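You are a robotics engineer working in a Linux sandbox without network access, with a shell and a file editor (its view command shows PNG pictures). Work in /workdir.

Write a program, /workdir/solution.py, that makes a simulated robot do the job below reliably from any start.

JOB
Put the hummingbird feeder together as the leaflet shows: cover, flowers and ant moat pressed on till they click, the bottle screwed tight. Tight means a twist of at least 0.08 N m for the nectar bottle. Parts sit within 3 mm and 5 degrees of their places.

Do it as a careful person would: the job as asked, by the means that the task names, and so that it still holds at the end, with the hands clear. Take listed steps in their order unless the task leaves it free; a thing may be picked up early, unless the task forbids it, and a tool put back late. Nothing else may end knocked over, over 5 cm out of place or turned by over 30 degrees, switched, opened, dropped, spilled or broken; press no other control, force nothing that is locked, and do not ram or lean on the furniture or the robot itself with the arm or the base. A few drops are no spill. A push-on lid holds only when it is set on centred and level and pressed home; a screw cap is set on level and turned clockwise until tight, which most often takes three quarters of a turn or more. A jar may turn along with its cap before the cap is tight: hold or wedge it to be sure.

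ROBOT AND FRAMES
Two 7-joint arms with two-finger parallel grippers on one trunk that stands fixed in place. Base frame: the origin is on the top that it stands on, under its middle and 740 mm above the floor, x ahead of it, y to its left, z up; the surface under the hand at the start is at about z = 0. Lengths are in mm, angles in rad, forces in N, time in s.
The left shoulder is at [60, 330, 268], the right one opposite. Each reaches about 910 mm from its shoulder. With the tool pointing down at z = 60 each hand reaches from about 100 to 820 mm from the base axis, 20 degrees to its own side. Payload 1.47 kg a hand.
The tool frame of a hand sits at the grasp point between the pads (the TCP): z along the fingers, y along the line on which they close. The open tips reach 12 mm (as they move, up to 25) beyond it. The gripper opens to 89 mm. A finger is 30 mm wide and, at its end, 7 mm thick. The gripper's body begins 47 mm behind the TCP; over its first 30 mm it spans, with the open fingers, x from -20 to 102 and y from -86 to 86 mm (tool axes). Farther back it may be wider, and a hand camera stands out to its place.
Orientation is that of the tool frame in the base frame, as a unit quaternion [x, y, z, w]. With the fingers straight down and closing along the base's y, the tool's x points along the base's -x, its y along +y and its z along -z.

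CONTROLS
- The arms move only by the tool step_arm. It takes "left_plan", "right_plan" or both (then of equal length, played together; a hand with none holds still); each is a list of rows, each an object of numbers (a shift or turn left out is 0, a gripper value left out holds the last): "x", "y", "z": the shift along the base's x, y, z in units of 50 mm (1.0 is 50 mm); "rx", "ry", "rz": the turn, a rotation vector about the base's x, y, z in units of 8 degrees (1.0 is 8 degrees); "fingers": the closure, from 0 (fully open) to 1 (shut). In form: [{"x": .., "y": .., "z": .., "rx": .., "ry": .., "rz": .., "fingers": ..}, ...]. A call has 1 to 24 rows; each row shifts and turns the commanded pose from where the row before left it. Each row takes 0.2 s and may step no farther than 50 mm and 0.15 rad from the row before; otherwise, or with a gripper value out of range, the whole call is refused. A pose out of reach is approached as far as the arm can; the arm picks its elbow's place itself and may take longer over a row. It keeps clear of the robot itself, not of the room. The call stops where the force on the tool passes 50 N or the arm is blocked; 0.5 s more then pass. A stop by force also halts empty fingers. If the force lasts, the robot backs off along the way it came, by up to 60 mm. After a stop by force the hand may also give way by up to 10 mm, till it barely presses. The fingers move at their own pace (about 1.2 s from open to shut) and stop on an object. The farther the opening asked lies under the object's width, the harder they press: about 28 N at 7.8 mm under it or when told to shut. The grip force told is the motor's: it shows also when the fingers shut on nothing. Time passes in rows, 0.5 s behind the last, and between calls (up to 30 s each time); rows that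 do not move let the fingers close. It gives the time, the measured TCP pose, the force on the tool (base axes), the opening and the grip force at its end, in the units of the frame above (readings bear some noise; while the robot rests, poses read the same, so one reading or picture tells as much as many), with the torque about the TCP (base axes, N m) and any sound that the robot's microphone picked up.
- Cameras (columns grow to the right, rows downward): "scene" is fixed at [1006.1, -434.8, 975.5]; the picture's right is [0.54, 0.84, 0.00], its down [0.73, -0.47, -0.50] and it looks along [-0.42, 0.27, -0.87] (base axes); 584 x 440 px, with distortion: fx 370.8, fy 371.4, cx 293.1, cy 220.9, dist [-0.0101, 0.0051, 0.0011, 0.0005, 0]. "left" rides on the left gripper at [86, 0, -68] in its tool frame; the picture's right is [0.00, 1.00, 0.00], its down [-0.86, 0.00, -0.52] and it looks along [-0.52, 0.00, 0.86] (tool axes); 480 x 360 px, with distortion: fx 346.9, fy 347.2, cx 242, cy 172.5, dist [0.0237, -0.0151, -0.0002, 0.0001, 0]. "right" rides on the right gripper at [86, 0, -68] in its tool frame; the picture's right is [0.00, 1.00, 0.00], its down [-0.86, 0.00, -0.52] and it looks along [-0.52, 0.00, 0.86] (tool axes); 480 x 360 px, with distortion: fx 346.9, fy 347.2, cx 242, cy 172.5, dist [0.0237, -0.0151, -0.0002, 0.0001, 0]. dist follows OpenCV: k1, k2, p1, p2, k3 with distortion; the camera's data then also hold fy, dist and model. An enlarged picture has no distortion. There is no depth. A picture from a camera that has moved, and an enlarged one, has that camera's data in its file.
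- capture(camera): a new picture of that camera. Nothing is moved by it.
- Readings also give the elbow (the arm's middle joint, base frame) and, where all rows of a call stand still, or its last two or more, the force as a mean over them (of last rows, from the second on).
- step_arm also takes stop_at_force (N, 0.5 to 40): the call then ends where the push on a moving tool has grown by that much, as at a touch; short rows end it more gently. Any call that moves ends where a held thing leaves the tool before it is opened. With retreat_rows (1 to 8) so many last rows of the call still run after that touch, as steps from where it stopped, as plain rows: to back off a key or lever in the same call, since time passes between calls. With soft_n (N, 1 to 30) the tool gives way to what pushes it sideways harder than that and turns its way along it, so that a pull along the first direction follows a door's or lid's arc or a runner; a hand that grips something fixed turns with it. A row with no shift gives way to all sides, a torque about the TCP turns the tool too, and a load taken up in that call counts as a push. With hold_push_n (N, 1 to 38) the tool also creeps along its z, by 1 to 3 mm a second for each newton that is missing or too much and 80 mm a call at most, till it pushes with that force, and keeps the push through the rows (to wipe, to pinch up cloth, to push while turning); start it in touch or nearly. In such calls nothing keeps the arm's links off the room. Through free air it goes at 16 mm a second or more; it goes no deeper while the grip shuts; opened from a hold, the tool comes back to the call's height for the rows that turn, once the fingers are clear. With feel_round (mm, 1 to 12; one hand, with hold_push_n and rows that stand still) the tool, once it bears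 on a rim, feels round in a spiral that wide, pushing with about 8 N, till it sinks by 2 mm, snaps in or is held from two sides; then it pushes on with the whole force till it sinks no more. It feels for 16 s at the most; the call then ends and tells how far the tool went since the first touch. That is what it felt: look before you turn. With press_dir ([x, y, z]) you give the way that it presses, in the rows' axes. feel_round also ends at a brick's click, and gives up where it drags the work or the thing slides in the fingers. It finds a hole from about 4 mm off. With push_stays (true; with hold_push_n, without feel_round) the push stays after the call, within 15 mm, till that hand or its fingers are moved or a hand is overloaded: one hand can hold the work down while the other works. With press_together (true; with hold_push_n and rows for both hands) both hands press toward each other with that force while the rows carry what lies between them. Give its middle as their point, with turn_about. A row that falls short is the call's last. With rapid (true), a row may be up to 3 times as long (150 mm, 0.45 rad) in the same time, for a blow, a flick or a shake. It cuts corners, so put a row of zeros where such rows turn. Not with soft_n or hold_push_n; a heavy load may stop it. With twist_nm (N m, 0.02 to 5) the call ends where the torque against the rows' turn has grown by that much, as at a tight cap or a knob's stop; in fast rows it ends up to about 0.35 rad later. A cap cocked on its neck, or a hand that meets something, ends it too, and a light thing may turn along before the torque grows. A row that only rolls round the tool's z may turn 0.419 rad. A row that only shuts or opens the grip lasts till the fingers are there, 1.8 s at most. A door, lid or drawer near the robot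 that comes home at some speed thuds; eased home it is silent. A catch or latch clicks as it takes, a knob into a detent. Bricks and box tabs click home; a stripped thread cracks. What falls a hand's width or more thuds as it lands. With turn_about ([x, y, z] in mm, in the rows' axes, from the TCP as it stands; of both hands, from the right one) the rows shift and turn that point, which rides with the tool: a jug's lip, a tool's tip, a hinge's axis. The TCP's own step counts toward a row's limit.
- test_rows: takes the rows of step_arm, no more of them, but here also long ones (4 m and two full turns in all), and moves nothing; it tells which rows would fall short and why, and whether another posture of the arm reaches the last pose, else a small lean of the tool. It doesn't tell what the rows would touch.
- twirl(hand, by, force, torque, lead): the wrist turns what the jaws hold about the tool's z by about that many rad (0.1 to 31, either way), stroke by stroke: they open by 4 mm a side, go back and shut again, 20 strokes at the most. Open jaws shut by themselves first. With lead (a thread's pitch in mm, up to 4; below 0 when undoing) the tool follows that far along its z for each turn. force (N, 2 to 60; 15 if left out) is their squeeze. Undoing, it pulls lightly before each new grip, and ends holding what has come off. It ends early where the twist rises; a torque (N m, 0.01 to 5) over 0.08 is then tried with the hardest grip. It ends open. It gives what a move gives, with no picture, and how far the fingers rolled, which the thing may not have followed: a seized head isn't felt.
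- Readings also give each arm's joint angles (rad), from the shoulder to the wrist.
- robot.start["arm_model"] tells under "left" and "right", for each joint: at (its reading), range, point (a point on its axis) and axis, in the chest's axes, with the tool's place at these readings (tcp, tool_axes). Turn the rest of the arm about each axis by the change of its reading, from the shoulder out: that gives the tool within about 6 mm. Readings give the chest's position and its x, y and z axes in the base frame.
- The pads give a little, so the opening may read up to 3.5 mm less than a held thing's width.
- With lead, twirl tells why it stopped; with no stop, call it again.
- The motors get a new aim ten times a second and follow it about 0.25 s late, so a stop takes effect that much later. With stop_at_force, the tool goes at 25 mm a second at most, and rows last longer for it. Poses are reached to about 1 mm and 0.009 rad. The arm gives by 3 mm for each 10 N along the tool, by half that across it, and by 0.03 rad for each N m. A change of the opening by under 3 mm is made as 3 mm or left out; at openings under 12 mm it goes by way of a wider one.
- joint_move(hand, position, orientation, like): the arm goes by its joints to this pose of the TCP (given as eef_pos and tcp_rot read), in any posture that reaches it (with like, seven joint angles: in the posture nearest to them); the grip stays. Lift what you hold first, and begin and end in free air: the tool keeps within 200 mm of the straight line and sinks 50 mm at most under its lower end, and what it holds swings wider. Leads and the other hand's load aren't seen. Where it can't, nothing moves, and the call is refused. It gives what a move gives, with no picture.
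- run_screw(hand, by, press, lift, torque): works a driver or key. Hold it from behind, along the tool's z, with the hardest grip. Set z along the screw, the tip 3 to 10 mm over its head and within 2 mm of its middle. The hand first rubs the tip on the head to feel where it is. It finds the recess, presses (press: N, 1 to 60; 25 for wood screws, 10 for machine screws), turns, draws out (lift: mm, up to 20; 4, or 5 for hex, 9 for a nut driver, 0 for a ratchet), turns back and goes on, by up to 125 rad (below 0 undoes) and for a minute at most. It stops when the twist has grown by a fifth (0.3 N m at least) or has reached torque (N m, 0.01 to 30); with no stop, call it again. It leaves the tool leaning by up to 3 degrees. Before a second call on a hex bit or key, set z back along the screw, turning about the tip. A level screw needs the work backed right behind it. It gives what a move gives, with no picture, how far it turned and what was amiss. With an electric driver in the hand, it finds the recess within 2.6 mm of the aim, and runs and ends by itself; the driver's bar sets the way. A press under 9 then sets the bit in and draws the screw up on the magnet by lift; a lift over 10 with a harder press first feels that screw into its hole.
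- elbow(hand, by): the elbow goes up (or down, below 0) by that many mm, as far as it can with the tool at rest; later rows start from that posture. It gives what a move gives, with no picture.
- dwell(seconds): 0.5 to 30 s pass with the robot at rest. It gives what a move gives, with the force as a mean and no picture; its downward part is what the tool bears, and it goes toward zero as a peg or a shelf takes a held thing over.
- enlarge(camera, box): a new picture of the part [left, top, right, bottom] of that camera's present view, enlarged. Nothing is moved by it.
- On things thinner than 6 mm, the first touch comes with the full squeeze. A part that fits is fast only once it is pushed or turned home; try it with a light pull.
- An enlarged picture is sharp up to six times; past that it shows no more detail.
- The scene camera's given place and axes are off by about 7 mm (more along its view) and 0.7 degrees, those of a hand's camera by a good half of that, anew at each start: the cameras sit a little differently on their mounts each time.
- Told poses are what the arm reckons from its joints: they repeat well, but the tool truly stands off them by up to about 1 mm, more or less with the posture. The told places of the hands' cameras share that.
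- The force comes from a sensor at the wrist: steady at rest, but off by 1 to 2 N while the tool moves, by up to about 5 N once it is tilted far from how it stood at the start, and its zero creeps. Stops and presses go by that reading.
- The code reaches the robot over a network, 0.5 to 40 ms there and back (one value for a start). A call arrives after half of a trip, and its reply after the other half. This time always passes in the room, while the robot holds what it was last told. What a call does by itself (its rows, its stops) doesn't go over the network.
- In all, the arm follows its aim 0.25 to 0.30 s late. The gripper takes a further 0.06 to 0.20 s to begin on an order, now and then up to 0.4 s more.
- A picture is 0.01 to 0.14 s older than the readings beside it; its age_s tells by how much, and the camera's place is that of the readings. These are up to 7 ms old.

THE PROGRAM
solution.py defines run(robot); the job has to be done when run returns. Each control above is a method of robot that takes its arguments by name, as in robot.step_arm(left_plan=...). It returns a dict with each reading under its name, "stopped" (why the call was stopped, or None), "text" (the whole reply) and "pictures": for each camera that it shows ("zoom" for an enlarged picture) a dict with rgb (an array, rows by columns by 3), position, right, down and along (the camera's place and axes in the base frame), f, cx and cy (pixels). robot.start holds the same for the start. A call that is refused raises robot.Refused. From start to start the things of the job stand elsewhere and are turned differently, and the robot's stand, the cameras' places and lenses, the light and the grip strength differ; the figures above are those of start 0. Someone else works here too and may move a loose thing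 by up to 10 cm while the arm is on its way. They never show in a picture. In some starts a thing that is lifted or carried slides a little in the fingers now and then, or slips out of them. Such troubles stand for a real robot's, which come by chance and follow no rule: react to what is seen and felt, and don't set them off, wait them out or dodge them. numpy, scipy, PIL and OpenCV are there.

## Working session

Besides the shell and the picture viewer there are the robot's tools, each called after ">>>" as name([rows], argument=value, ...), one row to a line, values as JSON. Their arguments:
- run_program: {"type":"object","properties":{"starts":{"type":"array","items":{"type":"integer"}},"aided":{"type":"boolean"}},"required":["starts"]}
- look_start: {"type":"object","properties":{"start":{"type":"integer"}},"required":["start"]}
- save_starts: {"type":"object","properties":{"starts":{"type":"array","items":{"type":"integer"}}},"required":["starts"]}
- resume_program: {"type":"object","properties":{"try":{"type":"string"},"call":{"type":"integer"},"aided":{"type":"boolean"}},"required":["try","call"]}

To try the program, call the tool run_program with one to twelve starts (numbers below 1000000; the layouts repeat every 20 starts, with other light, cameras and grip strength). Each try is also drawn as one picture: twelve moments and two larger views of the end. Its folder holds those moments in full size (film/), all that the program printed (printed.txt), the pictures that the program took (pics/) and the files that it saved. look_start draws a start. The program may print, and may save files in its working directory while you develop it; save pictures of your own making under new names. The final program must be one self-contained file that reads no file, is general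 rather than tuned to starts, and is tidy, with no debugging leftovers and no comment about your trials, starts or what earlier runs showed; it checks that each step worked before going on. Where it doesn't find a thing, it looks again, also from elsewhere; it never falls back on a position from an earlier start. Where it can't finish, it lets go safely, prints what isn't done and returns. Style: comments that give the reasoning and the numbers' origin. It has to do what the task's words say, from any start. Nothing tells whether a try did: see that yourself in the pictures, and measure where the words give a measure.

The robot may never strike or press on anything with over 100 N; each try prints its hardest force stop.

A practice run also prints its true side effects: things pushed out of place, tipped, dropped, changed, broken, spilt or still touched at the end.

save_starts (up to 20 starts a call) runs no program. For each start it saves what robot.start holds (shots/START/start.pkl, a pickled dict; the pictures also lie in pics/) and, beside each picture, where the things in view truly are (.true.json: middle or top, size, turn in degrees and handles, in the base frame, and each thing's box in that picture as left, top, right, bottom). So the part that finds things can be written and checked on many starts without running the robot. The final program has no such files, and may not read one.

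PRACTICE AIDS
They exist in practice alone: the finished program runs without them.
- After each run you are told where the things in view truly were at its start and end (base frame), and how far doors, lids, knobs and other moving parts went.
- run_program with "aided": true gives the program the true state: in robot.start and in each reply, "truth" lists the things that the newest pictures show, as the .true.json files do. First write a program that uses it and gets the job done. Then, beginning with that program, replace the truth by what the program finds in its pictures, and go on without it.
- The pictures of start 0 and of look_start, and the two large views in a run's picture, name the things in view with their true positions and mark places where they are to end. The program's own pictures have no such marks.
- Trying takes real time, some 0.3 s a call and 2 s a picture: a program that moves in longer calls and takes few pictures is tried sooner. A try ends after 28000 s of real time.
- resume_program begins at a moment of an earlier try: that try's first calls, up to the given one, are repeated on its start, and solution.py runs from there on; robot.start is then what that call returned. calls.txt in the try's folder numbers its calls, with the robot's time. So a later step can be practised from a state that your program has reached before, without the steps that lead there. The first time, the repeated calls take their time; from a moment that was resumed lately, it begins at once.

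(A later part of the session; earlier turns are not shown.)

```bash
cd /workdir; cat src/10_base.py src/20_arm.py
```

```text
"""Assembles the hummingbird feeder in the leaflet's order: ring, cover, flowers, bottle, moat.

Lengths are mm and angles rad. A pose is a pair (position, 3x3 rotation) in the base frame.
"""
from dataclasses import dataclass, replace
from functools import cached_property

import cv2
import numpy as np
from scipy.spatial.transform import Rotation

X, Y, Z = np.eye(3)
HANDS = ('left', 'right')
DOWN = np.diag([-1.0, 1.0, -1.0])  # fingers down, closing along y, camera on the robot's side
OPEN = 89.0


class Failed(Exception):
    """A step did not work; it may be tried again."""


class NoWay(Failed):
    """No clear posture or path was found."""


def vec(*values):
    return np.array(values, float)


def unit(v):
    return v / (np.linalg.norm(v, axis=-1, keepdims=True) + 1e-12)


def length(v):
    return float(np.linalg.norm(v))


def turn(rotvec):
    return Rotation.from_rotvec(rotvec).as_matrix()


def turn_between(start, end):
    return Rotation.from_matrix(end @ start.T).as_rotvec()


def heading(angle):
    return vec(np.cos(angle), np.sin(angle), 0)


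def azimuth(v):
    return float(np.arctan2(v[1], v[0]))


def angle_between(a, b):
    return float(np.arccos(np.clip(unit(a) @ unit(b), -1, 1)))


def swing(a, b):
    """The smallest rotation that takes direction a to direction b."""
    axis = np.cross(a, b)
    if length(axis) < 1e-9:
        axis = np.cross(a, X if abs(a[0]) < 0.9 else Y)
    return turn(unit(axis) * angle_between(a, b))


def around(count, start=0.0):
    return start + np.arange(count) * 2 * np.pi / count


def compose(a, b):
    return a[0] + a[1] @ b[0], a[1] @ b[1]


def invert(a):
    return -a[1].T @ a[0], a[1].T


def shifted(pose, by):
    return pose[0] + by, pose[1]


def best_of(fits):
    return max(fits, key=lambda each: each[1])


def tip_reach(width):
    """How far the finger tips stand beyond the TCP: they swing on 55 mm links, from 12 mm
    when open to 25 mm when nearly shut."""
    return np.sqrt(55.0 ** 2 - (width / 2 - 9.0) ** 2) - 30.0


# ---------------------------------------------------------------- arm model and path planning

# The chain of robot.start["arm_model"] with all joints turned back to zero: joints 1, 3, 5, 7
# turn about their link's z, the others about y. The left arm counts the z joints backward.
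SHOULDER = {'left': vec(60, 330, 268), 'right': vec(60, -330, 268)}
SENSE = {'left': vec(-1, 1, -1, 1, -1, 1, -1), 'right': np.ones(7)}
LINKS = np.array([[0, 0, 0], [0, 0, 0], [0, 0, 293], [52.5, 0, 0], [-77.5, 0, 342.5], [0, 0, 0],
                  [-76, 0, 97]])
FLANGE_TO_TCP = 149.8
# The joints' ranges less 0.1 rad. Joint 4 also stays bent: the arm does not stretch fully.
JOINT_LOW = vec(-2.95, -1.92, -2.95, 0.73, -2.95, -1.56, -2.95)
JOINT_HIGH = vec(2.95, 1.96, 2.95, 3.06, 2.95, 3.0, 2.95)
ELBOW_SWINGS = (0, 0.5, -0.5, 1.0, -1.0, 1.5, -1.5)

# Balls that fill the left arm's outline as the scene camera shows it: link, x, y, z, radius.
# The right arm is its mirror image.
ARM_BALLS = np.array([
    (0, 0, 0, -240, 62), (0, 0, 0, -170, 50), (0, 0, 0, -115, 50), (0, 0, 0, -60, 50),
    (0, 0, 10, 0, 55), (1, 0, -80, 0, 56), (1, 0, -76, 65, 53), (1, 0, -55, 125, 50),
    (1, 0, 0, 150, 48), (2, 0, 0, -90, 48), (2, 25, 0, -45, 48), (2, 52, -10, 0, 54),
    (3, 0, 76, 0, 54), (3, -35, 70, 45, 51), (3, -70, 55, 95, 47), (3, -77, 0, 115, 46),
    (3, -77, 0, 170, 43), (4, 0, 0, -120, 43), (4, 0, 45, -70, 40), (4, 0, 58, 0, 47),
    (5, 0, -20, 0, 47), (5, -76, 0, -5, 49), (5, -76, 0, 45, 47), (5, -76, 0, 90, 45)], float)
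ARM_LINK = ARM_BALLS[:, 0].astype(int)
# The robot's camera mast on the base origin: foot, bracket, backward-leaning tube and head.
MAST_BALLS = np.array(
    [(0, 0, 20, 50), (0, 0, 60, 44), (30, 0, 100, 34), (-30, 0, 100, 36), (-80, 0, 100, 36),
     (-130, 0, 800, 85)] + [(-10 - 0.254 * h, 0, 110 + h, 26) for h in range(0, 640, 35)], float)
NO_BALLS = np.zeros((0, 4))


def hand_balls(width):
    """Balls (x, y, z, radius) that fill the gripper and its camera, in the tool frame."""
    tip, half = tip_reach(width), width / 2
    balls = [(45, 0, -105, 16), (66, 0, -90, 14), (86, 0, -73, 23)]
    for side in (-1, 1):
        balls += [(0, 14 * side, -122, 40), (0, 18 * side, -84, 38),
                  (0, side * (38 + half * 0.6), tip - 70, 20), (0, side * (half + 20), tip - 46, 17)]
        for x in (-11.5, 0, 11.5):
            balls += [(x, side * (half + 3.5), tip - up, 3.7) for up in (3.7, 12, 22)]
        balls += [(0, side * (half + 7), tip - up, 8) for up in (16, 28)]
    return np.array(balls, float)


def chain(hand, joints):
    """Origins and rotations of the seven links for a batch of joint vectors."""
    joints = np.atleast_2d(joints) * SENSE[hand]
    at = np.tile(SHOULDER[hand], (len(joints), 1))
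    rot = np.tile(np.eye(3), (len(joints), 1, 1))
    origins, rotations = [], []
    for i in range(7):
        at = at + rot @ LINKS[i]
        c, s = np.cos(joints[:, i, None]), np.sin(joints[:, i, None])
        x, y, z = rot[..., 0], rot[..., 1], rot[..., 2]
        rot = np.stack([c * x - s * z, y, s * x + c * z] if i % 2 else
                       [c * x + s * y, c * y - s * x, z], -1)
        origins.append(at)
        rotations.append(rot)
    return np.stack(origins, 1), np.stack(rotations, 1)


def tool_of(origins, rotations):
    return origins[:, 6] + rotations[:, 6, :, 2] * FLANGE_TO_TCP, rotations[:, 6] * vec(-1, -1, 1)


def tool_at(hand, joints):
    position, rotation = tool_of(*chain(hand, joints))
    return position[0], rotation[0]


def arm_centres(hand, origins, rotations):
    offsets = ARM_BALLS[:, 1:4] * vec(1, np.sign(SHOULDER[hand][1]), 1)
    return origins[:, ARM_LINK] + np.einsum('nmij,mj->nmi', rotations[:, ARM_LINK], offsets)


def placed(balls, positions, rotations):
    return positions[:, None] + np.einsum('nij,mj->nmi', rotations, balls[:, :3])


def robot_balls(hand, joints, width):
    links = chain(hand, joints)
    gripper = hand_balls(width)
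    return np.vstack([np.c_[arm_centres(hand, *links)[0], ARM_BALLS[:, 4]],
                      np.c_[placed(gripper, *tool_of(*links))[0], gripper[:, 3]]])


def first_postures(hand, positions, rotations, swings, flips):
    """Closed-form postures that ignore the wrist's 76 mm offset; Newton steps finish them."""
    wrist = positions - rotations[:, :, 2] * (FLANGE_TO_TCP + 97) - SHOULDER[hand]
    far = np.clip(np.linalg.norm(wrist, axis=1), 170, 620)
    bend = 0.4 + np.arccos((far ** 2 - 297.7 ** 2 - 351.2 ** 2) / (2 * 297.7 * 351.2))
    out = 52.5 - 77.5 * np.cos(bend) + 342.5 * np.sin(bend)
    vx, vy = out * np.cos(swings), out * np.sin(swings)
    vz = 293 + 77.5 * np.sin(bend) + 342.5 * np.cos(bend)
    lean = np.arccos(np.clip(wrist[:, 2] / np.hypot(vx, vz), -0.95, 0.95)) - np.arctan2(vx, vz)
    joints = np.zeros((len(wrist), 7))
    joints[:, 0] = (np.arctan2(wrist[:, 1], wrist[:, 0])
                    - np.arctan2(vy, np.cos(lean) * vx + np.sin(lean) * vz))
    joints[:, 1], joints[:, 2], joints[:, 3] = lean, swings, bend
    rest = chain(hand, joints * SENSE[hand])[1][:, 3].transpose(0, 2, 1) @ (rotations * vec(-1, -1, 1))
    joints[:, 4] = np.arctan2(flips * rest[:, 1, 2], flips * rest[:, 0, 2])
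    joints[:, 5] = flips * np.arccos(np.clip(rest[:, 2, 2], -1, 1))
    joints[:, 6] = np.arctan2(flips * rest[:, 2, 1], -flips * rest[:, 2, 0])
    return joints * SENSE[hand]


def solve_joints(hand, positions, rotations, joints):
    """Damped Newton steps with joint 3, the elbow's swing, held. Also says which rows arrived."""
    joints, moving = joints.copy(), [0, 1, 3, 4, 5, 6]
    arrived, todo = np.zeros(len(joints), bool), np.arange(len(joints))
    for _ in range(25):
        origins, links = chain(hand, joints[todo])
        at, rot = tool_of(origins, links)
        error = np.c_[(positions[todo] - at) / 300, 0.5 * np.cross(rot, rotations[todo], axis=1).sum(2)]
        done = (np.abs(error).max(1) < 2e-4) & ((rot * rotations[todo]).sum((1, 2)) > 2.9)
        arrived[todo[done]] = True
        axes = np.stack([links[:, i, :, 2 - i % 2] * SENSE[hand][i] for i in moving], 1)
        slope = np.concatenate([np.cross(axes, at[:, None] - origins[:, moving]) / 300, axes], 2)
        step = np.linalg.solve(slope @ slope.transpose(0, 2, 1) + 1e-3 * np.eye(6),
                               slope @ error[..., None])[..., 0]
        step *= np.minimum(1, 0.4 / (np.abs(step).max(1, keepdims=True) + 1e-9))
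        todo, step = todo[~done], step[~done]
        if not len(todo):
            break
        joints[np.ix_(todo, moving)] += step
    joints = (joints + np.pi) % (2 * np.pi) - np.pi
    return joints, arrived & (joints > JOINT_LOW).all(1) & (joints < JOINT_HIGH).all(1)


def ball_gaps(centres, radii, others):
    """Least gap of each row of balls to a fixed set of balls."""
    squares = ((centres ** 2).sum(-1)[..., None] - 2 * centres @ others[:, :3].T
               + (others[:, :3] ** 2).sum(-1))
    return ((np.sqrt(np.maximum(squares, 0)) - others[:, 3]).min(-1) - radii).min(-1)


class Space:
    """What one arm must keep clear of, with its present opening and load.

    Things on the table are upright columns (x, y, radius, top). Walls are not measured: the arm
    stays inside a fence drawn round the places that are known to be free."""

    FENCE_WAYS = np.array([heading(a) for a in around(16)])

    def __init__(self, hand, width, columns, fixed, free_discs, load=NO_BALLS):
        self.hand, self.columns, self.fixed = hand, columns, fixed
        self.gripper = np.vstack([hand_balls(width), load])
        self.fence = (free_discs[:, :2] @ self.FENCE_WAYS[:, :2].T + free_discs[:, 2:]).max(0)

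    def room_gaps(self, centres, radii):
        return self.each_gap(centres, radii).min(-1)

    def overlaps(self, positions, rotations):
        """How deep the tool and its load stand in things, summed over their balls."""
        gaps = self.each_gap(placed(self.gripper, positions, rotations), self.gripper[:, 3])
        return np.maximum(-gaps, 0).sum(-1)

    def each_gap(self, centres, radii):
        gaps = np.minimum(centres[..., 2], (self.fence - centres @ self.FENCE_WAYS.T).min(-1)) - radii
        for tall in (False, True):
            columns = self.columns[(self.columns[:, 3] > 70) == tall].astype('f4')
            low = centres[..., 2] - radii < columns[:, 3].max(initial=-99) + 40
            if len(columns) and low.any():
                at = centres[low].astype('f4')
                beside = np.hypot(at[:, :1] - columns[:, 0], at[:, 1:2] - columns[:, 1]) - columns[:, 2]
                above = at[:, 2:] - columns[:, 3]
                near = np.where((beside > 0) & (above > 0), np.hypot(beside, above),
                                np.maximum(beside, above)).min(1)
                gaps[low] = np.minimum(gaps[low], near - np.broadcast_to(radii, low.shape)[low])
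        return gaps

    def tool_gaps(self, positions, rotations):
        centres, radii = placed(self.gripper, positions, rotations), self.gripper[:, 3]
        return np.minimum(self.room_gaps(centres, radii), ball_gaps(centres, radii, self.fixed) - 8)

    def arm_gaps(self, joints):
        """The links' gap to the room and to the robot itself, less 8 mm for the rough model."""
        links = chain(self.hand, joints)
        centres, radii = arm_centres(self.hand, *links), ARM_BALLS[:, 4]
        gaps = np.minimum(self.room_gaps(centres[:, ARM_LINK > 1], radii[ARM_LINK > 1]),
                          ball_gaps(centres[:, ARM_LINK > 0], radii[ARM_LINK > 0], self.fixed))
        outer = np.concatenate([centres[:, ARM_LINK > 3], placed(self.gripper, *tool_of(*links))], 1)
        sizes = np.r_[radii[ARM_LINK > 3], self.gripper[:, 3]]
        for pick, own in ((slice(None), ARM_LINK < 2), (slice(-len(self.gripper), None), ARM_LINK == 3)):
            apart = np.linalg.norm(outer[:, pick, None] - centres[:, None, own], axis=-1) - radii[own]
            gaps = np.minimum(gaps, (apart.min(-1) - sizes[pick]).min(-1))
        return gaps - 8

    def gaps(self, joints):
        return np.minimum(self.arm_gaps(joints), self.tool_gaps(*tool_of(*chain(self.hand, joints))))

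    def postures(self, ways, now=None, least_gap=0.0):
        """For ways (equally long lists of poses, gone through in straight lines) the cost and the
        first joint vector of the best posture of each; the cost is infinite where none is clear.
        The cost favours room to spare, a raised elbow, joints off their ends and little travel."""
        positions = np.array([[pose[0] for pose in way] for way in ways])
        rotations = np.array([[pose[1] for pose in way] for way in ways])
        count, stops = positions.shape[:2]
        costs, best = np.full(count, np.inf), np.zeros((count, 7))
        room = self.tool_gaps(positions.reshape(-1, 3), rotations.reshape(-1, 3, 3)).reshape(count, stops)
        wrists = positions - rotations[..., 2] * (FLANGE_TO_TCP + 97) - SHOULDER[self.hand]
        usable = (room.min(1) >= least_gap) & (np.linalg.norm(wrists, axis=-1).max(1) < 720)
        way, swings, flips = (grid.ravel() for grid in np.meshgrid(np.flatnonzero(usable), ELBOW_SWINGS,
                                                                  (1.0, -1.0), indexing='ij'))
        if not len(way):
            return costs, best
        first = joints = first_postures(self.hand, positions[way, 0], rotations[way, 0], swings, flips)
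        cost = 0.5 * swings ** 2 + 0.6 * (flips < 0) + 0.12 * np.clip(8 - room[way].min(1), 0, None)
        for stop in range(stops):
            reached, good = solve_joints(self.hand, positions[way, stop], rotations[way, stop], joints)
            if stop:
                good &= np.abs(reached - joints).max(1) < 1.0
            way, cost, joints = way[good], cost[good], reached[good]
            first = first[good] if stop else joints
            if not len(way):
                return costs, best
            gaps = self.arm_gaps(joints)
            spare = np.minimum(joints - JOINT_LOW, JOINT_HIGH - joints).min(1)
            strain = 0.05 * np.clip(25 - gaps, 0, None) + 4 * np.clip(0.25 - spare, 0, None)
            cost = cost + np.where(gaps > 0, strain / stops, np.inf)
        if now is not None:
            travel = np.abs(first - now)
            cost = cost + 0.2 * travel.max(1) + 0.05 * travel.sum(1)
        for i in np.argsort(-cost):
            costs[way[i]], best[way[i]] = cost[i], first[i]
        return costs, best

    def path(self, start, goal, trail, spare, search):
        """Joint vectors whose straight joint-space legs are clear by spare mm, or None. It tries
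        the direct way, ways over the top and back along the trail; with search set, any way."""
        at_ends = self.gaps(np.array([start, goal]))

        def free_share(a, b):
            steps = np.linspace(a, b, int(np.abs(b - a) @ vec(30, 30, 20, 20, 12, 12, 6)) + 3)
            # Right beside an end that itself has less to spare, less will do.
            wanted = np.minimum.reduce([np.full(len(steps), float(spare))] + [
                gap - 3 + 20 * np.abs(steps - end).max(1) for gap, end in zip(at_ends, (start, goal))])
            for i in range(0, len(steps), 20):
                clear = self.gaps(steps[i:i + 20]) >= wanted[i:i + 20]
                if not clear.all():
                    return max(i + clear.argmin() - 1, 0) / (len(steps) - 1)
            return 1.0

        def raised(joints, by):
            at, rotation = tool_at(self.hand, joints)
            higher, good = solve_joints(self.hand, (at + by * Z)[None], rotation[None], joints[None])
            return list(higher[good])

        def shortened(nodes):
            legs, i = [], 0
            while i < len(nodes) - 1:
                i = next((j for j in range(len(nodes) - 1, i, -1)
                          if free_share(nodes[i], nodes[j]) == 1), None)
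                if i is None:
                    return None
                legs.append(nodes[i])
            return legs

        if search:
            nodes = grown_path(start, goal, free_share)
            return nodes and shortened(nodes)
        for by, back in ((40, []), (110, []), (220, []), (110, trail[::-1])):
            legs = shortened([start] + raised(start, by) + back + raised((start + goal) / 2, by)
                             + raised(goal, by) + [goal])
            if legs:
                return legs
        return None


def grown_path(start, goal, free_share):
    """Grows a tree from each end, one toward random postures and the other after it, till they
    meet. free_share(a, b) tells how much of the way from a to b is clear."""
    random = np.random.default_rng(0)
    low = np.maximum(np.minimum(start, goal) - 0.9, JOINT_LOW)
    high = np.minimum(np.maximum(start, goal) + 0.9, JOINT_HIGH)
    trees = [[start]], [[goal]]  # each node is kept as the whole branch that leads to it

    def grow(tree, aim, most):
        branch = min(tree, key=lambda each: length(each[-1] - aim))
        step = (aim - branch[-1]) * min(1, most / (length(aim - branch[-1]) + 1e-9))
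        share = free_share(branch[-1], branch[-1] + step)
        if share == 1 or share * length(step) > 0.05:
            tree.append(branch + [branch[-1] + share * step])
        return tree[-1][-1]

    for round_ in range(300):
        leader, follower = trees[round_ % 2], trees[1 - round_ % 2]
        aim = random.uniform(low, high)
        if round_ % 6 > 1:  # mostly plain postures, with the elbow up and the fingers down
            aim[[2, 4, 5]] = 0, 0, np.clip(np.pi - aim[1] - aim[3], JOINT_LOW[5], JOINT_HIGH[5])
        reached = grow(leader, aim, 0.8)
        if length(grow(follower, reached, np.inf) - reached) < 1e-6:
            return trees[0][-1] + trees[1][-1][-2::-1]
    return None
```

```bash
cd /workdir; cat src/30_view.py src/32_shapes.py src/33_kinds.py src/34_fit.py
```

```text
# ---------------------------------------------------------------- pictures

# A hand camera's nominal place and axes (right, down, along) in its tool frame.
CAMERA_MOUNT = vec(86.6, 0, -67.5), turn(-0.5437 * Y) @ turn(np.pi / 2 * Z)
NO_CORRECTION = np.zeros(3), np.eye(3)


def told_pose(picture):
    axes = np.c_[picture['right'], picture['down'], picture['along']]
    return np.array(picture['position'], float), Rotation.from_matrix(axes).as_matrix()


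def outline_of(pixels):
    """Indices of the convex hull's corners, clockwise on the screen."""
    return cv2.convexHull(pixels.astype('f4'), returnPoints=False)[:, 0]


def fill(mask, pixels):
    cv2.fillConvexPoly(mask, np.round(np.clip(pixels[outline_of(pixels)], -3e4, 3e4)).astype('i4'), 1)


class View:
    """One picture of a hand's camera, freed of distortion, with the robot as it stood."""

    def __init__(self, picture, hand, correction, balls, mount, width):
        self.hand, self.balls, self.width, self.colours = hand, balls, width, {}
        self.far = np.inf  # the distance of what it was taken for; nothing behind that can hide it
        self.told = told_pose(picture)
        self.tool = compose(self.told, invert(mount))
        self.at, self.axes = compose(self.told, correction)
        self.focal = vec(picture['f'], picture.get('fy', picture['f']))
        self.middle = vec(picture['cx'], picture['cy'])
        self.rgb = np.asarray(picture['rgb'], 'u1')
        self.size = np.array(self.rgb.shape[1::-1])
        if np.any(picture.get('dist', 0)):
            maps = cv2.initUndistortRectifyMap(self.lens(), np.array(picture['dist'], float), None,
                                               self.lens(), tuple(self.size), cv2.CV_32FC1)
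            self.rgb = cv2.remap(self.rgb, *maps, cv2.INTER_CUBIC, borderMode=cv2.BORDER_REPLICATE)

    def lens(self):
        return np.vstack([np.c_[np.diag(self.focal), self.middle], Z])

    def depth(self, points):
        return (points - self.at) @ self.axes[:, 2]

    def project(self, points):
        local = (points - self.at) @ self.axes
        return local[..., :2] / np.maximum(local[..., 2:], 5) * self.focal + self.middle

    def rays(self, pixels):
        flat = (np.asarray(pixels) - self.middle) / self.focal
        return np.concatenate([flat, np.ones(flat.shape[:-1] + (1,))], -1) @ self.axes.T

    def ground(self, pixels, height):
        rays = self.rays(pixels)
        return self.at + rays * (height - self.at[2]) / np.minimum(rays[..., 2:], -0.02)

    def pixels_per_mm(self, point):
        return self.focal[0] / max(self.depth(point), 20)

    def sample(self, image, pixels):
        pixels = pixels.astype('f4')
        return cv2.remap(image, pixels[..., 0], pixels[..., 1], cv2.INTER_LINEAR, borderMode=cv2.BORDER_REPLICATE)

    def shows(self, points, margin=3):
        """Whether points lie in the picture and off the robot."""
        pixels = self.project(points)
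        inside = ((pixels >= margin) & (pixels < self.size - 1 - margin)).all(-1)
        column, row = np.moveaxis(np.where(inside[..., None], np.round(pixels), 0).astype(int), -1, 0)
        return inside & (self.robot_mask[row, column] == 0)

    @cached_property
    def robot_mask(self):
        """Where the robot may be. The camera's own fingers are drawn exactly, the rest as balls."""
        mask = np.zeros(self.rgb.shape[:2], 'u1')
        for piece in fingers_shape(self.width).pieces:
            fill(mask, self.project(self.tool[0] + piece @ self.tool[1].T))
        grow = 2 * int(0.7 * self.pixels_per_mm(self.tool[0])) + 3
        mask = cv2.dilate(mask, np.ones((grow, grow), 'u1'))
        balls = [MAST_BALLS] + [self.balls[hand][:8 if hand == self.hand else None] for hand in HANDS]
        for *centre, radius in np.vstack(balls):
            if radius + 10 < self.depth(centre) < self.far + radius / 2:
                ring = circle(radius, 0, 12) @ swing(Z, centre - self.at).T
                fill(mask, self.project(centre + ring))
        return mask

    @cached_property
    def logs(self):
        """Log colours, in which a colour cast is a mere offset. The 12 tames the grain in the dark."""
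        return np.log(cv2.GaussianBlur(self.rgb.astype('f4'), (0, 0), 0.8) + 12)

    def tints(self, logs):
        """Magenta against green, and green against blue, both zero on the grey that prevails."""
        mix = np.array([[1, 0], [-2, 1], [1, -1]], 'f4')
        grey = (np.abs(self.logs @ mix) < (0.2, 0.35)).all(-1) & (self.logs[..., 1] > np.log(60))
        tints = logs @ mix
        return np.moveaxis(tints - (np.median(tints[grey], axis=0) if grey.sum() > 500 else 0), -1, 0)

    def yellowness(self):
        """Strong light bleaches yellow to the tint of wood. So the camera's squeeze of the
        highlights is undone, and brightness counts too, by weights that part the two best."""
        logs = self.logs - np.log(277 - np.exp(self.logs))
        magenta, yellow = self.tints(logs)
        return np.minimum(1.2 * yellow - 1.05 * magenta + 0.7 * logs[..., 1] - 1.3, 2 * yellow - 0.3)

    def colour(self, name):
        """How much each pixel looks like a colour, from 0 to 1. The divisors are what the palest,
        gleaming spots of a thing of that colour still reach."""
        if name not in self.colours:
            magenta, yellow = self.tints(self.logs)
            light = self.logs.max(-1)
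            dark = np.percentile(light, 80) - light
            self.colours[name] = np.clip({
                'dark': lambda: dark / 3,
                'red': lambda: magenta / 0.6,
                'yellow': self.yellowness,
                'pink': lambda: magenta / 0.12 * (magenta < 0.7) * (yellow > -0.2) * (dark < 1),
                'wood': lambda: (magenta + 2 * yellow - 0.1) / 0.3 * (magenta < 0.1),
                'grey': lambda: (np.abs(magenta) < 0.12) * (np.abs(yellow) < 0.2) * 1.0,
            }[name](), 0, 1).astype('f4')
        return self.colours[name]

    def hide(self, shape, pose, margin=1.5, before=None):
        """Takes what a thing covers out of the picture: all of it, or its pieces before a point."""
        for piece in shape.screens:
            points = pose[0] + piece @ pose[1].T
            middle = points.mean(0)
            if self.depth(middle) > 20 and (before is None or (
                    points[:, 2].max() > before[2] + 3 and (middle - before)[:2] @ (self.at - before)[:2] > 0)):
                fill(self.robot_mask, self.project(points + margin * unit(points - middle)))


# ---------------------------------------------------------------- the parts' shapes

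def circle(radius, z, count=48):
    angles = around(count)
    return np.c_[radius * np.cos(angles), radius * np.sin(angles), np.full(count, float(z))]


def lathe(profile, count=48):
    """The corner points of a convex body of revolution, from (radius, height) pairs."""
    return np.vstack([circle(radius, z, count) for radius, z in profile])


def slab(half_width, y_range, end, corner):
    """A finger's plate: 45 mm long up to its end, where the corners are rounded."""
    rim = [(half_width - corner * (1 - np.cos(a)), end - corner * (1 - np.sin(a)))
           for a in np.linspace(0, np.pi / 2, 4)] + [(half_width, end - 45)]
    return np.array([(side * x, y, z) for x, z in rim for side in (-1, 1) for y in y_range])


def plank(start, end):
    """A length of the drying board, which is 70 mm wide and 12 mm thick."""
    return np.array([(x, y, z) for x in (start, end) for y in (-35, 35) for z in (0, 12)], float)


def hoop(inner, outer, low, high):
    """A ring as 24 convex lengths."""
    corners = np.stack([circle(radius, z, 24) for radius in (inner, outer) for z in (low, high)], 1)
    return list(np.concatenate([corners, np.roll(corners, 1, 0)], 1))


class Shape:
    """A thing as convex pieces, in a frame at its foot with z up as it sits in the feeder.

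    Holes are dark discs that face up, each with the pieces that can hide it. Stripes are thin red
    circles. Wires take room, but hardly show. Screens are what is opaque of an open thing."""

    def __init__(self, colour, pieces, holes=(), stripes=(), wires=(), screens=()):
        self.colour, self.pieces, self.holes, self.stripes = colour, pieces, holes, stripes
        self.solids = pieces + list(wires)
        self.screens = screens or self.solids
        self.points = np.vstack(self.solids)
        self.centre = Z * (self.points[:, 2].min() + self.points[:, 2].max()) / 2
        self.size = 2 * np.linalg.norm(self.points - self.centre, axis=1).max()

    def middle(self, pose):
        return pose[0] + pose[1] @ self.centre

    def lowest(self, pose):
        return float(pose[0][2] + (self.points @ pose[1][2]).min())

    def standing(self, rotation, at, floor=0.0):
        """The pose with this rotation whose middle is over a place and that touches the floor."""
        pose = at - rotation @ self.centre, rotation
        return shifted(pose, (floor - self.lowest(pose)) * Z)

    def columns(self, pose):
        """Upright columns (x, y, radius, top) that hold the shape: a row of them for each piece."""
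        columns = []
        for piece in self.solids:
            points = pose[0] + piece @ pose[1].T
            middle, (long, wide), angle = cv2.minAreaRect(points[:, :2].astype('f4'))
            along = heading(np.radians(angle + 90 * (wide > long)))[:2]
            half, radius = abs(long - wide) / 2, min(long, wide) / 2
            columns += [(*(middle + along * step), radius, points[:, 2].max())
                        for step in np.linspace(-half, half, 1 + round(4 * half / max(radius, 4)))]
        return np.array(columns)

    @cached_property
    def balls(self):
        """Small balls spread over the outline, to stand for the thing while it is carried."""
        radius, chosen = 1 + self.size / 30, [self.points[0]]
        apart = np.linalg.norm(self.points - chosen[0], axis=1)
        while apart.max() > 4.5 * radius:
            chosen.append(self.points[apart.argmax()])
            apart = np.minimum(apart, np.linalg.norm(self.points - chosen[-1], axis=1))
        chosen = np.array(chosen)
        return np.c_[chosen - radius * unit(chosen - self.centre), np.full(len(chosen), radius)]


def fingers_shape(width):
    """Both fingers in the tool frame: rubber pad, steel plate and the block behind it."""
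    tip, half = tip_reach(width), width / 2
    return Shape('dark', [piece * vec(1, side, 1) for side in (-1, 1) for piece in (
        slab(14.6, (half, half + 1.9), tip - 0.7, 2.6), slab(15.8, (half + 1.9, half + 7), tip + 0.3, 3.3),
        slab(7.1, (half + 7, half + 14.4), tip - 9.2, 2))])


# All sizes were measured by fitting these shapes to close-ups from many sides.
PORTS = [42.9 * heading(a) for a in around(4)]
PETALS = [8.4 * heading(a) for a in around(5)]
BASIN = Shape('red', [lathe([(49, 0), (64.3, 14), (64.3, 18.4)]), lathe([(58.85, 18), (58.85, 38.4)])])
RING = Shape('dark', [lathe([(87.6, 9.2), (90, 11.5), (90, 15.9), (87.6, 18.2)], 72),
                      lathe([(64.5, 0), (64.5, 11)])],
             screens=hoop(83, 90, 9.5, 18) + hoop(60, 64.5, 0, 11))
COVER = Shape('red', [lathe([(63.05, 0), (63.05, 13)]), lathe([(19, 13), (19, 30)], 24)]
              + [port + lathe([(9.5, 13), (9.5, 24)], 16) for port in PORTS],
              holes=[(circle(13.95, 28.55), ())] + [(port + circle(4.8, 22.9, 24), (1,)) for port in PORTS])
FLOWER = Shape('yellow', [lathe([(3.9, 0), (4.65, 1), (4.65, 9)], 16),
                          lathe([(7.25, 11), (7.25, 21.3), (5, 24.7)], 20)]
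               + [petal + lathe([(7.05, 9.1), (7.05, 11.1)], 24) for petal in PETALS],
               holes=[(circle(1.78, 24.7, 16), ())])
BOTTLE = Shape('pink', [lathe([(13.75, 0), (13.75, 20)], 24),
                        lathe([(13.75, 20), (27, 40), (27, 101), (20, 106.5)]),
                        lathe([(20, 106.5), (20, 118.8), (19, 120)], 32)],
               stripes=[circle(27.1, z) for z in (55.2, 70.2, 85.2)])
MOAT = Shape('red', [lathe([(23.9, 0), (23.9, 15.8)]), lathe([(26.95, 15.8), (26.95, 35.9)])],
             wires=[lathe([(10, 36), (10, 50), (4, 56)], 12)])
SOCKETS = np.array([x * X for x in (-46, 16, 78, 140)])
BOARD = Shape('wood', [plank(-172.5, 172.5), plank(-172.5, -156), plank(156, 172.5),
                       lathe([(9, 12), (9, 55)], 16) - 129 * X]
              + [socket + lathe([(11, 12), (11, 24)], 16) for socket in SOCKETS],
              holes=[(socket + circle(4.8, 23, 16), ()) for socket in SOCKETS])


# ---------------------------------------------------------------- what is known of each kind of part

@dataclass(eq=False)
class Grip:
    """A way to hold a part: tool poses in the part's frame that differ by a turn about its axis."""
    poses: list
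    width: float  # what the jaws read on the part
    opening: float  # to come and go with
    cost: float
    seats: bool = True  # whether the part can be put into the feeder so


def side_grips(width, opening, low, tilts, radius=0.0, deeper=0.0, cost=0.0, seats=True):
    """Jaws that close square to the part's axis, at a radius from it, with the fingers' lowest
    corner at height low. A tilt above zero leans the fingers so that the camera is underneath."""
    grips = []
    for tilt in tilts:
        along = np.sin(tilt) * X - np.cos(tilt) * Z
        # The more the fingers lean, the nearer to the axis their lowest corner has to come.
        short = max(15 * (1 - abs(tilt) / 0.7), -4)
        tips = vec(np.sign(tilt) * (15 * abs(np.cos(tilt)) - short), radius, low + 15 * abs(np.sin(tilt)))
        pose = tips + (deeper - tip_reach(width)) * along, np.c_[np.cross(Y, along), Y, along]
        poses = [compose((np.zeros(3), turn(yaw * Z)), pose) for yaw in around(24)]
        grips.append(Grip(poses, width, opening, cost + 1.5 * abs(tilt), seats))
    return grips


def petal_grips():
    """Jaws across a flower's two side petals. They pass outside all of it, so the fingers may come
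    from any side of that line: straight down on it as it lies, or aslant to turn it over."""
    grips = []
    for angle, cost in ((1.53, 0.0), (0.72, 1.0), (2.16, 1.0)):
        along = vec(-np.sin(angle), 0, -np.cos(angle))
        at = vec(2.6, 0, 10.1) + (4.5 - tip_reach(29.3)) * along
        grips += [Grip([(at, np.c_[np.cross(side, along), side, along])], 29.3, 41, cost, False) for side in (Y, -Y)]
    return grips


def rough_grips(tilt):
    """Jaws round all of a flower that lies at a tilt, at any heading: to get it out of a corner."""
    table = invert(FLOWER.standing(leaning(tilt, [0])[0], np.zeros(3)))
    return [replace(grip, poses=[compose(table, pose) for pose in grip.poses])
            for grip in side_grips(28, 41, 2.5, [0] + both_ways(0.45), cost=4, seats=False)]


def leaning(tilt, yaws):
    """Rotations that tip a part over by tilt, its x axis upward, toward each of the yaws."""
    return [turn(yaw * Z) @ turn(-tilt * Y) for yaw in yaws]


def both_ways(*tilts):
    return [side * tilt for tilt in tilts for side in (1, -1)]


@dataclass(eq=False)
class Kind:
    name: str
    shape: Shape
    pattern: list  # how it looks from above, as bands for TopView.places
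    rests: list  # for each way in which it can lie, its rotations at several yaws
    grips: list = ()
    lay: tuple = (0.0,)  # the tilts at which it is handier than as it lay, the best first
    back: float = 55.0  # how far the fingers draw back to be clear of it
    seat: float = 0.0  # the height of its foot in the finished feeder
    entry: float = 0.0  # how far above its seat it first meets the feeder
    loose: float = 0.0  # how far above its seat it stops till it is pressed or screwed
    tamp: tuple = ()  # the opening and the height at which the finger tips can bear on its top
    snags: list = ()  # columns on it that the fingers must miss
    half: float = 0.0  # half the length of its pattern's middle line
    tries: int = 3  # how many of the best-covering yaws are worth a fit
    enough: float = 0.55  # the share of its contour that shows that it is there


UPRIGHT = [[np.eye(3)]]
DISC = [('red', 0, 55, 1), ('red', 70, 82, -1)]
KINDS = {kind.name: kind for kind in (
    # Seen from above, only the dark hole in its middle tells the cover from the basin.
    Kind('basin', BASIN, DISC + [('dark', 0, 11, -0.3)], UPRIGHT,
         side_grips(5.5, 22, 23, [0] + both_ways(0.35, 0.6), radius=57.5)),
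    Kind('ring', RING, [('dark', 80, 91, 1), ('dark', 100, 112, -1), ('dark', 20, 50, -1)], UPRIGHT,
         side_grips(8, 19, 7, [0] + both_ways(0.35, 0.6), radius=86.5), seat=18.4, entry=20,
         snags=[(*r * heading(a)[:2], 3, 16) for a in around(6) for r in (68, 74, 80)]),
    Kind('cover', COVER, DISC, [leaning(0, around(24)[:6])],
         side_grips(38.8, 50, 15, [0] + both_ways(0.4, 0.7, 1.0)), seat=30, entry=8.5, loose=2.3,
         tamp=(26, 30), tries=6, snags=[(*port[:2], 9.5, 24) for port in PORTS]),
    # A flower stands on its stem, or lies on two petals and its stem (41 degrees) or bud (124).
    Kind('flower', FLOWER, [('yellow', 0, 11, 1), ('yellow', 20, 30, -0.7)],
         [leaning(0, around(15)[:3]), leaning(0.72, around(16)), leaning(2.16, around(16))],
         side_grips(13.8, 25, 13.2, [0] + both_ways(0.25, 0.5, 0.75))
         + side_grips(13.8, 21, 16, [0] + both_ways(0.5), cost=1)
         + petal_grips() + rough_grips(0.72) + rough_grips(2.16),
         lay=(0, 0.9), seat=45, entry=9, loose=1.5, tamp=(0, 24.7), enough=0.65),
    # The bottle goes in only with the camera on the neck's side, where it sees neck and boss.
    Kind('bottle', BOTTLE, [('pink', 0, 22, 1), ('pink', 36, 46, -1)], 
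         [leaning(np.pi / 2 + lean, around(20)) for lean in (0, 0.2, -0.2)],
         side_grips(53.6, 72, 52, (0.8, 1.05), deeper=3)
         + side_grips(53.6, 72, 52, both_ways(np.pi / 2, 1.2, 1.95, 2.3), deeper=3, seats=False),
         lay=(), back=85, seat=44.5, entry=15.5, loose=8.5, half=25, tries=4, enough=0.6),
    Kind('moat', MOAT, [('red', 0, 24, 1), ('red', 36, 48, -1)], UPRIGHT + [leaning(np.pi / 2, around(12))],
         side_grips(54.5, 70, 17, [0] + both_ways(0.4, 0.8)), seat=152, entry=12.5, loose=3, tamp=(44, 35.9)),
    Kind('board', BOARD, [('wood', 0, 32, 1), ('wood', 42, 56, -1)], UPRIGHT, half=137, enough=0.4),
)}


# ---------------------------------------------------------------- fitting shapes to pictures

def edge_normals(corners):
    along = unit(np.roll(corners, -1, 0) - corners)
    return along[:, ::-1] * (1, -1)


def outside_by(corners, pixels):
    """How many pixels each point lies outside a convex outline; below zero inside."""
    normals = edge_normals(corners)
    return (pixels @ normals.T - (corners * normals).sum(1)).max(1)


def contour(shape, pose, view, spacing):
    """Points on the lines that the shape shows from this camera, about spacing pixels apart.

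    Returns their places in the shape's frame, the lines' normals in the picture (pointing off the
    shape's colour), and each one's kind: 0 outline, 1 hole, 2 stripe."""
    camera = (view.at - pose[0]) @ pose[1]

    def traced(points, step):
        pixels = view.project(pose[0] + points @ pose[1].T)
        hull = outline_of(pixels)
        corners, ends = pixels[hull], np.c_[points, pixels][np.r_[hull, hull[0]]]
        run = np.r_[0, np.cumsum(np.linalg.norm(np.diff(ends[:, 3:], axis=0), axis=1) + 1e-6)]
        stops = np.interp(np.arange(step / 2, run[-1] + step / 2, step), run, np.arange(len(run)))
        side = np.minimum(stops.astype(int), len(hull) - 1)
        samples = ends[side] + (ends[side + 1] - ends[side]) * (stops - side)[:, None]
        return corners, samples[:, :3], samples[:, 3:], edge_normals(corners)[side]

    found = []

    def keep(trace, wanted, sign, kind):
        found.append(np.c_[trace[1], sign * trace[3], np.full(len(trace[1]), kind)][wanted])

    def clear_of(trace, others):
        return np.all([outside_by(other[0], trace[2]) > 0.5 for other in others] + [trace[2][:, 0] < 1e9], 0)

    pieces = [traced(piece, spacing) for piece in shape.pieces]
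    for trace in pieces:
        keep(trace, clear_of(trace, [other for other in pieces if other is not trace]), 1, 0)
    for points, hiders in shape.holes:
        if unit(camera - points[0])[2] > 0.2:
            trace = traced(points, spacing / 3)
            keep(trace, clear_of(trace, [pieces[i] for i in hiders]), -1, 1)
    for points in shape.stripes:
        trace = traced(points, spacing)
        keep(trace, (unit(trace[1] * (1, 1, 0)) * unit(camera - trace[1])).sum(1) > 0.25, 1, 2)
    found = np.vstack(found)
    return found[:, :3], found[:, 3:5], found[:, 5]


def matches(shape, pose, view, reach, colour):
    """Looks up to reach mm to both sides of the shape's contour for the picture's own lines.

    Returns the contour points that the picture can show, for each the normal of the plane through
    the camera and the line that was found, and how clear that line is, from 0 to 1."""
    scale = view.pixels_per_mm(pose[0] + pose[1] @ shape.centre)
    local, normals, kinds = contour(shape, pose, view, np.clip(shape.size * scale / 45, 2, 8))
    points = pose[0] + local @ pose[1].T
    shown = view.shows(points)
    if shown.sum() < 8:
        return np.zeros((0, 3)), np.zeros((0, 3)), np.zeros(0)
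    local, normals, kinds, pixels = local[shown], normals[shown], kinds[shown], view.project(points[shown])
    half = int(max(reach * scale, 2)) + 1
    steps = np.arange(-half - 4, half + 5)
    across = pixels[:, None] + steps[:, None] * normals[:, None]
    logs, tint = view.sample(view.logs, across), view.sample(colour, across)
    middle = np.arange(4, len(steps) - 4)
    # An edge is a change of colour; it counts fully where the part's own colour ends there.
    linear = np.exp(logs / 2)
    change = np.linalg.norm(linear[:, middle + 1] - linear[:, middle - 1], axis=-1)
    fall = logs[:, middle - 3] - logs[:, middle + 3]
    if shape.colour == 'dark':
        ending = np.clip(-2 * fall.min(-1), 0, 1)  # a ratio, which also holds in deep shade
    else:
        ending = np.maximum(tint[:, middle - 3] - tint[:, middle + 3], (kinds[:, None] == 1) * fall.max(-1)).clip(0, 1)
    clear = np.tanh(change / 0.8) * (0.15 + 0.85 * np.tanh(ending / 0.4))
    # A stripe is a narrow dip in the green.
    dip = np.clip(np.minimum(logs[:, middle - 4, 1], logs[:, middle + 4, 1]) - logs[:, middle, 1], 0, None)
    change = np.where(kinds[:, None] == 2, dip, change)
    clear = np.where(kinds[:, None] == 2, np.tanh(dip / 0.2), clear)
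    padded = np.pad(change, ((0, 0), (1, 1)), constant_values=np.inf)
    peaks = (change >= padded[:, :-2]) & (change >= padded[:, 2:])
    best = np.argmax(peaks * clear * np.exp(-0.5 * (steps[middle] / half) ** 2), 1).clip(1, len(middle) - 2)
    each = np.arange(len(best))
    before, top, after = (change[each, best + i] for i in (-1, 0, 1))
    offset = steps[middle][best] + np.clip((after - before) / (2 * (2 * top - before - after) + 1e-6), -1, 1)
    hits = pixels + offset[:, None] * normals
    planes = unit(np.cross(view.rays(hits), view.rays(hits + normals[:, ::-1] * (1, -1))))
    return local, planes, (peaks * clear)[each, best]


def fit(shape, pose, views, slack, reaches=(8, 5, 3, 2, 1.2), frame=np.eye(3)):
    """Moves a shape from a first guess till its contour lies on the lines in the views.

    slack: how far the guess may be off, as three shifts and three turns in the axes of frame.
    Returns the pose and the share of the contour that the worst of the views bears out."""
    colours = [view.colour(shape.colour) for view in views]
    (start, first_rotation), rotation = pose, pose[1]
    centre = first = start + rotation @ shape.centre
    hold = np.kron(np.eye(2), frame.T) / np.array(slack, float)[:, None]
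    for reach in reaches:
        found = [matches(shape, (centre - rotation @ shape.centre, rotation), view, reach, colour)
                 for view, colour in zip(views, colours)]
        local, planes, clear = (np.concatenate(column) for column in zip(*found))
        which = np.repeat(np.arange(len(views)), [len(each[0]) for each in found])
        cameras = np.array([view.at for view in views])[which]
        pixel = np.array([1 / view.pixels_per_mm(centre) for view in views])[which]
        for narrowing in (0.6, 0.3, 0.2, 0.2):
            arms = (local - shape.centre) @ rotation.T
            misses = (planes * (centre + arms - cameras)).sum(1)
            spread = np.maximum(reach * narrowing, 0.7 * pixel)
            # Neighbouring points share their errors, so together they weigh as about 30 would.
            weights = clear / (1 + (misses / spread) ** 2) ** 2 / spread ** 2 * 30 * len(views) / max(len(local), 30)
            slopes = np.c_[planes, np.cross(arms, planes)]
            moved = hold @ np.r_[centre - first, turn_between(first_rotation, rotation)]
            step = np.linalg.solve(slopes.T * weights @ slopes + hold.T @ hold,
                                   -slopes.T @ (weights * misses) - hold.T @ moved)
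            centre, rotation = centre + step[:3], turn(step[3:]) @ rotation
    borne = np.minimum(clear / 0.5, 1) * (np.abs(misses) < 0.35 + shape.size / 300 + pixel)
    share = min(borne[which == i].sum() / max((which == i).sum(), 25) for i in range(len(views)))
    return (centre - rotation @ shape.centre, rotation), float(share)
```

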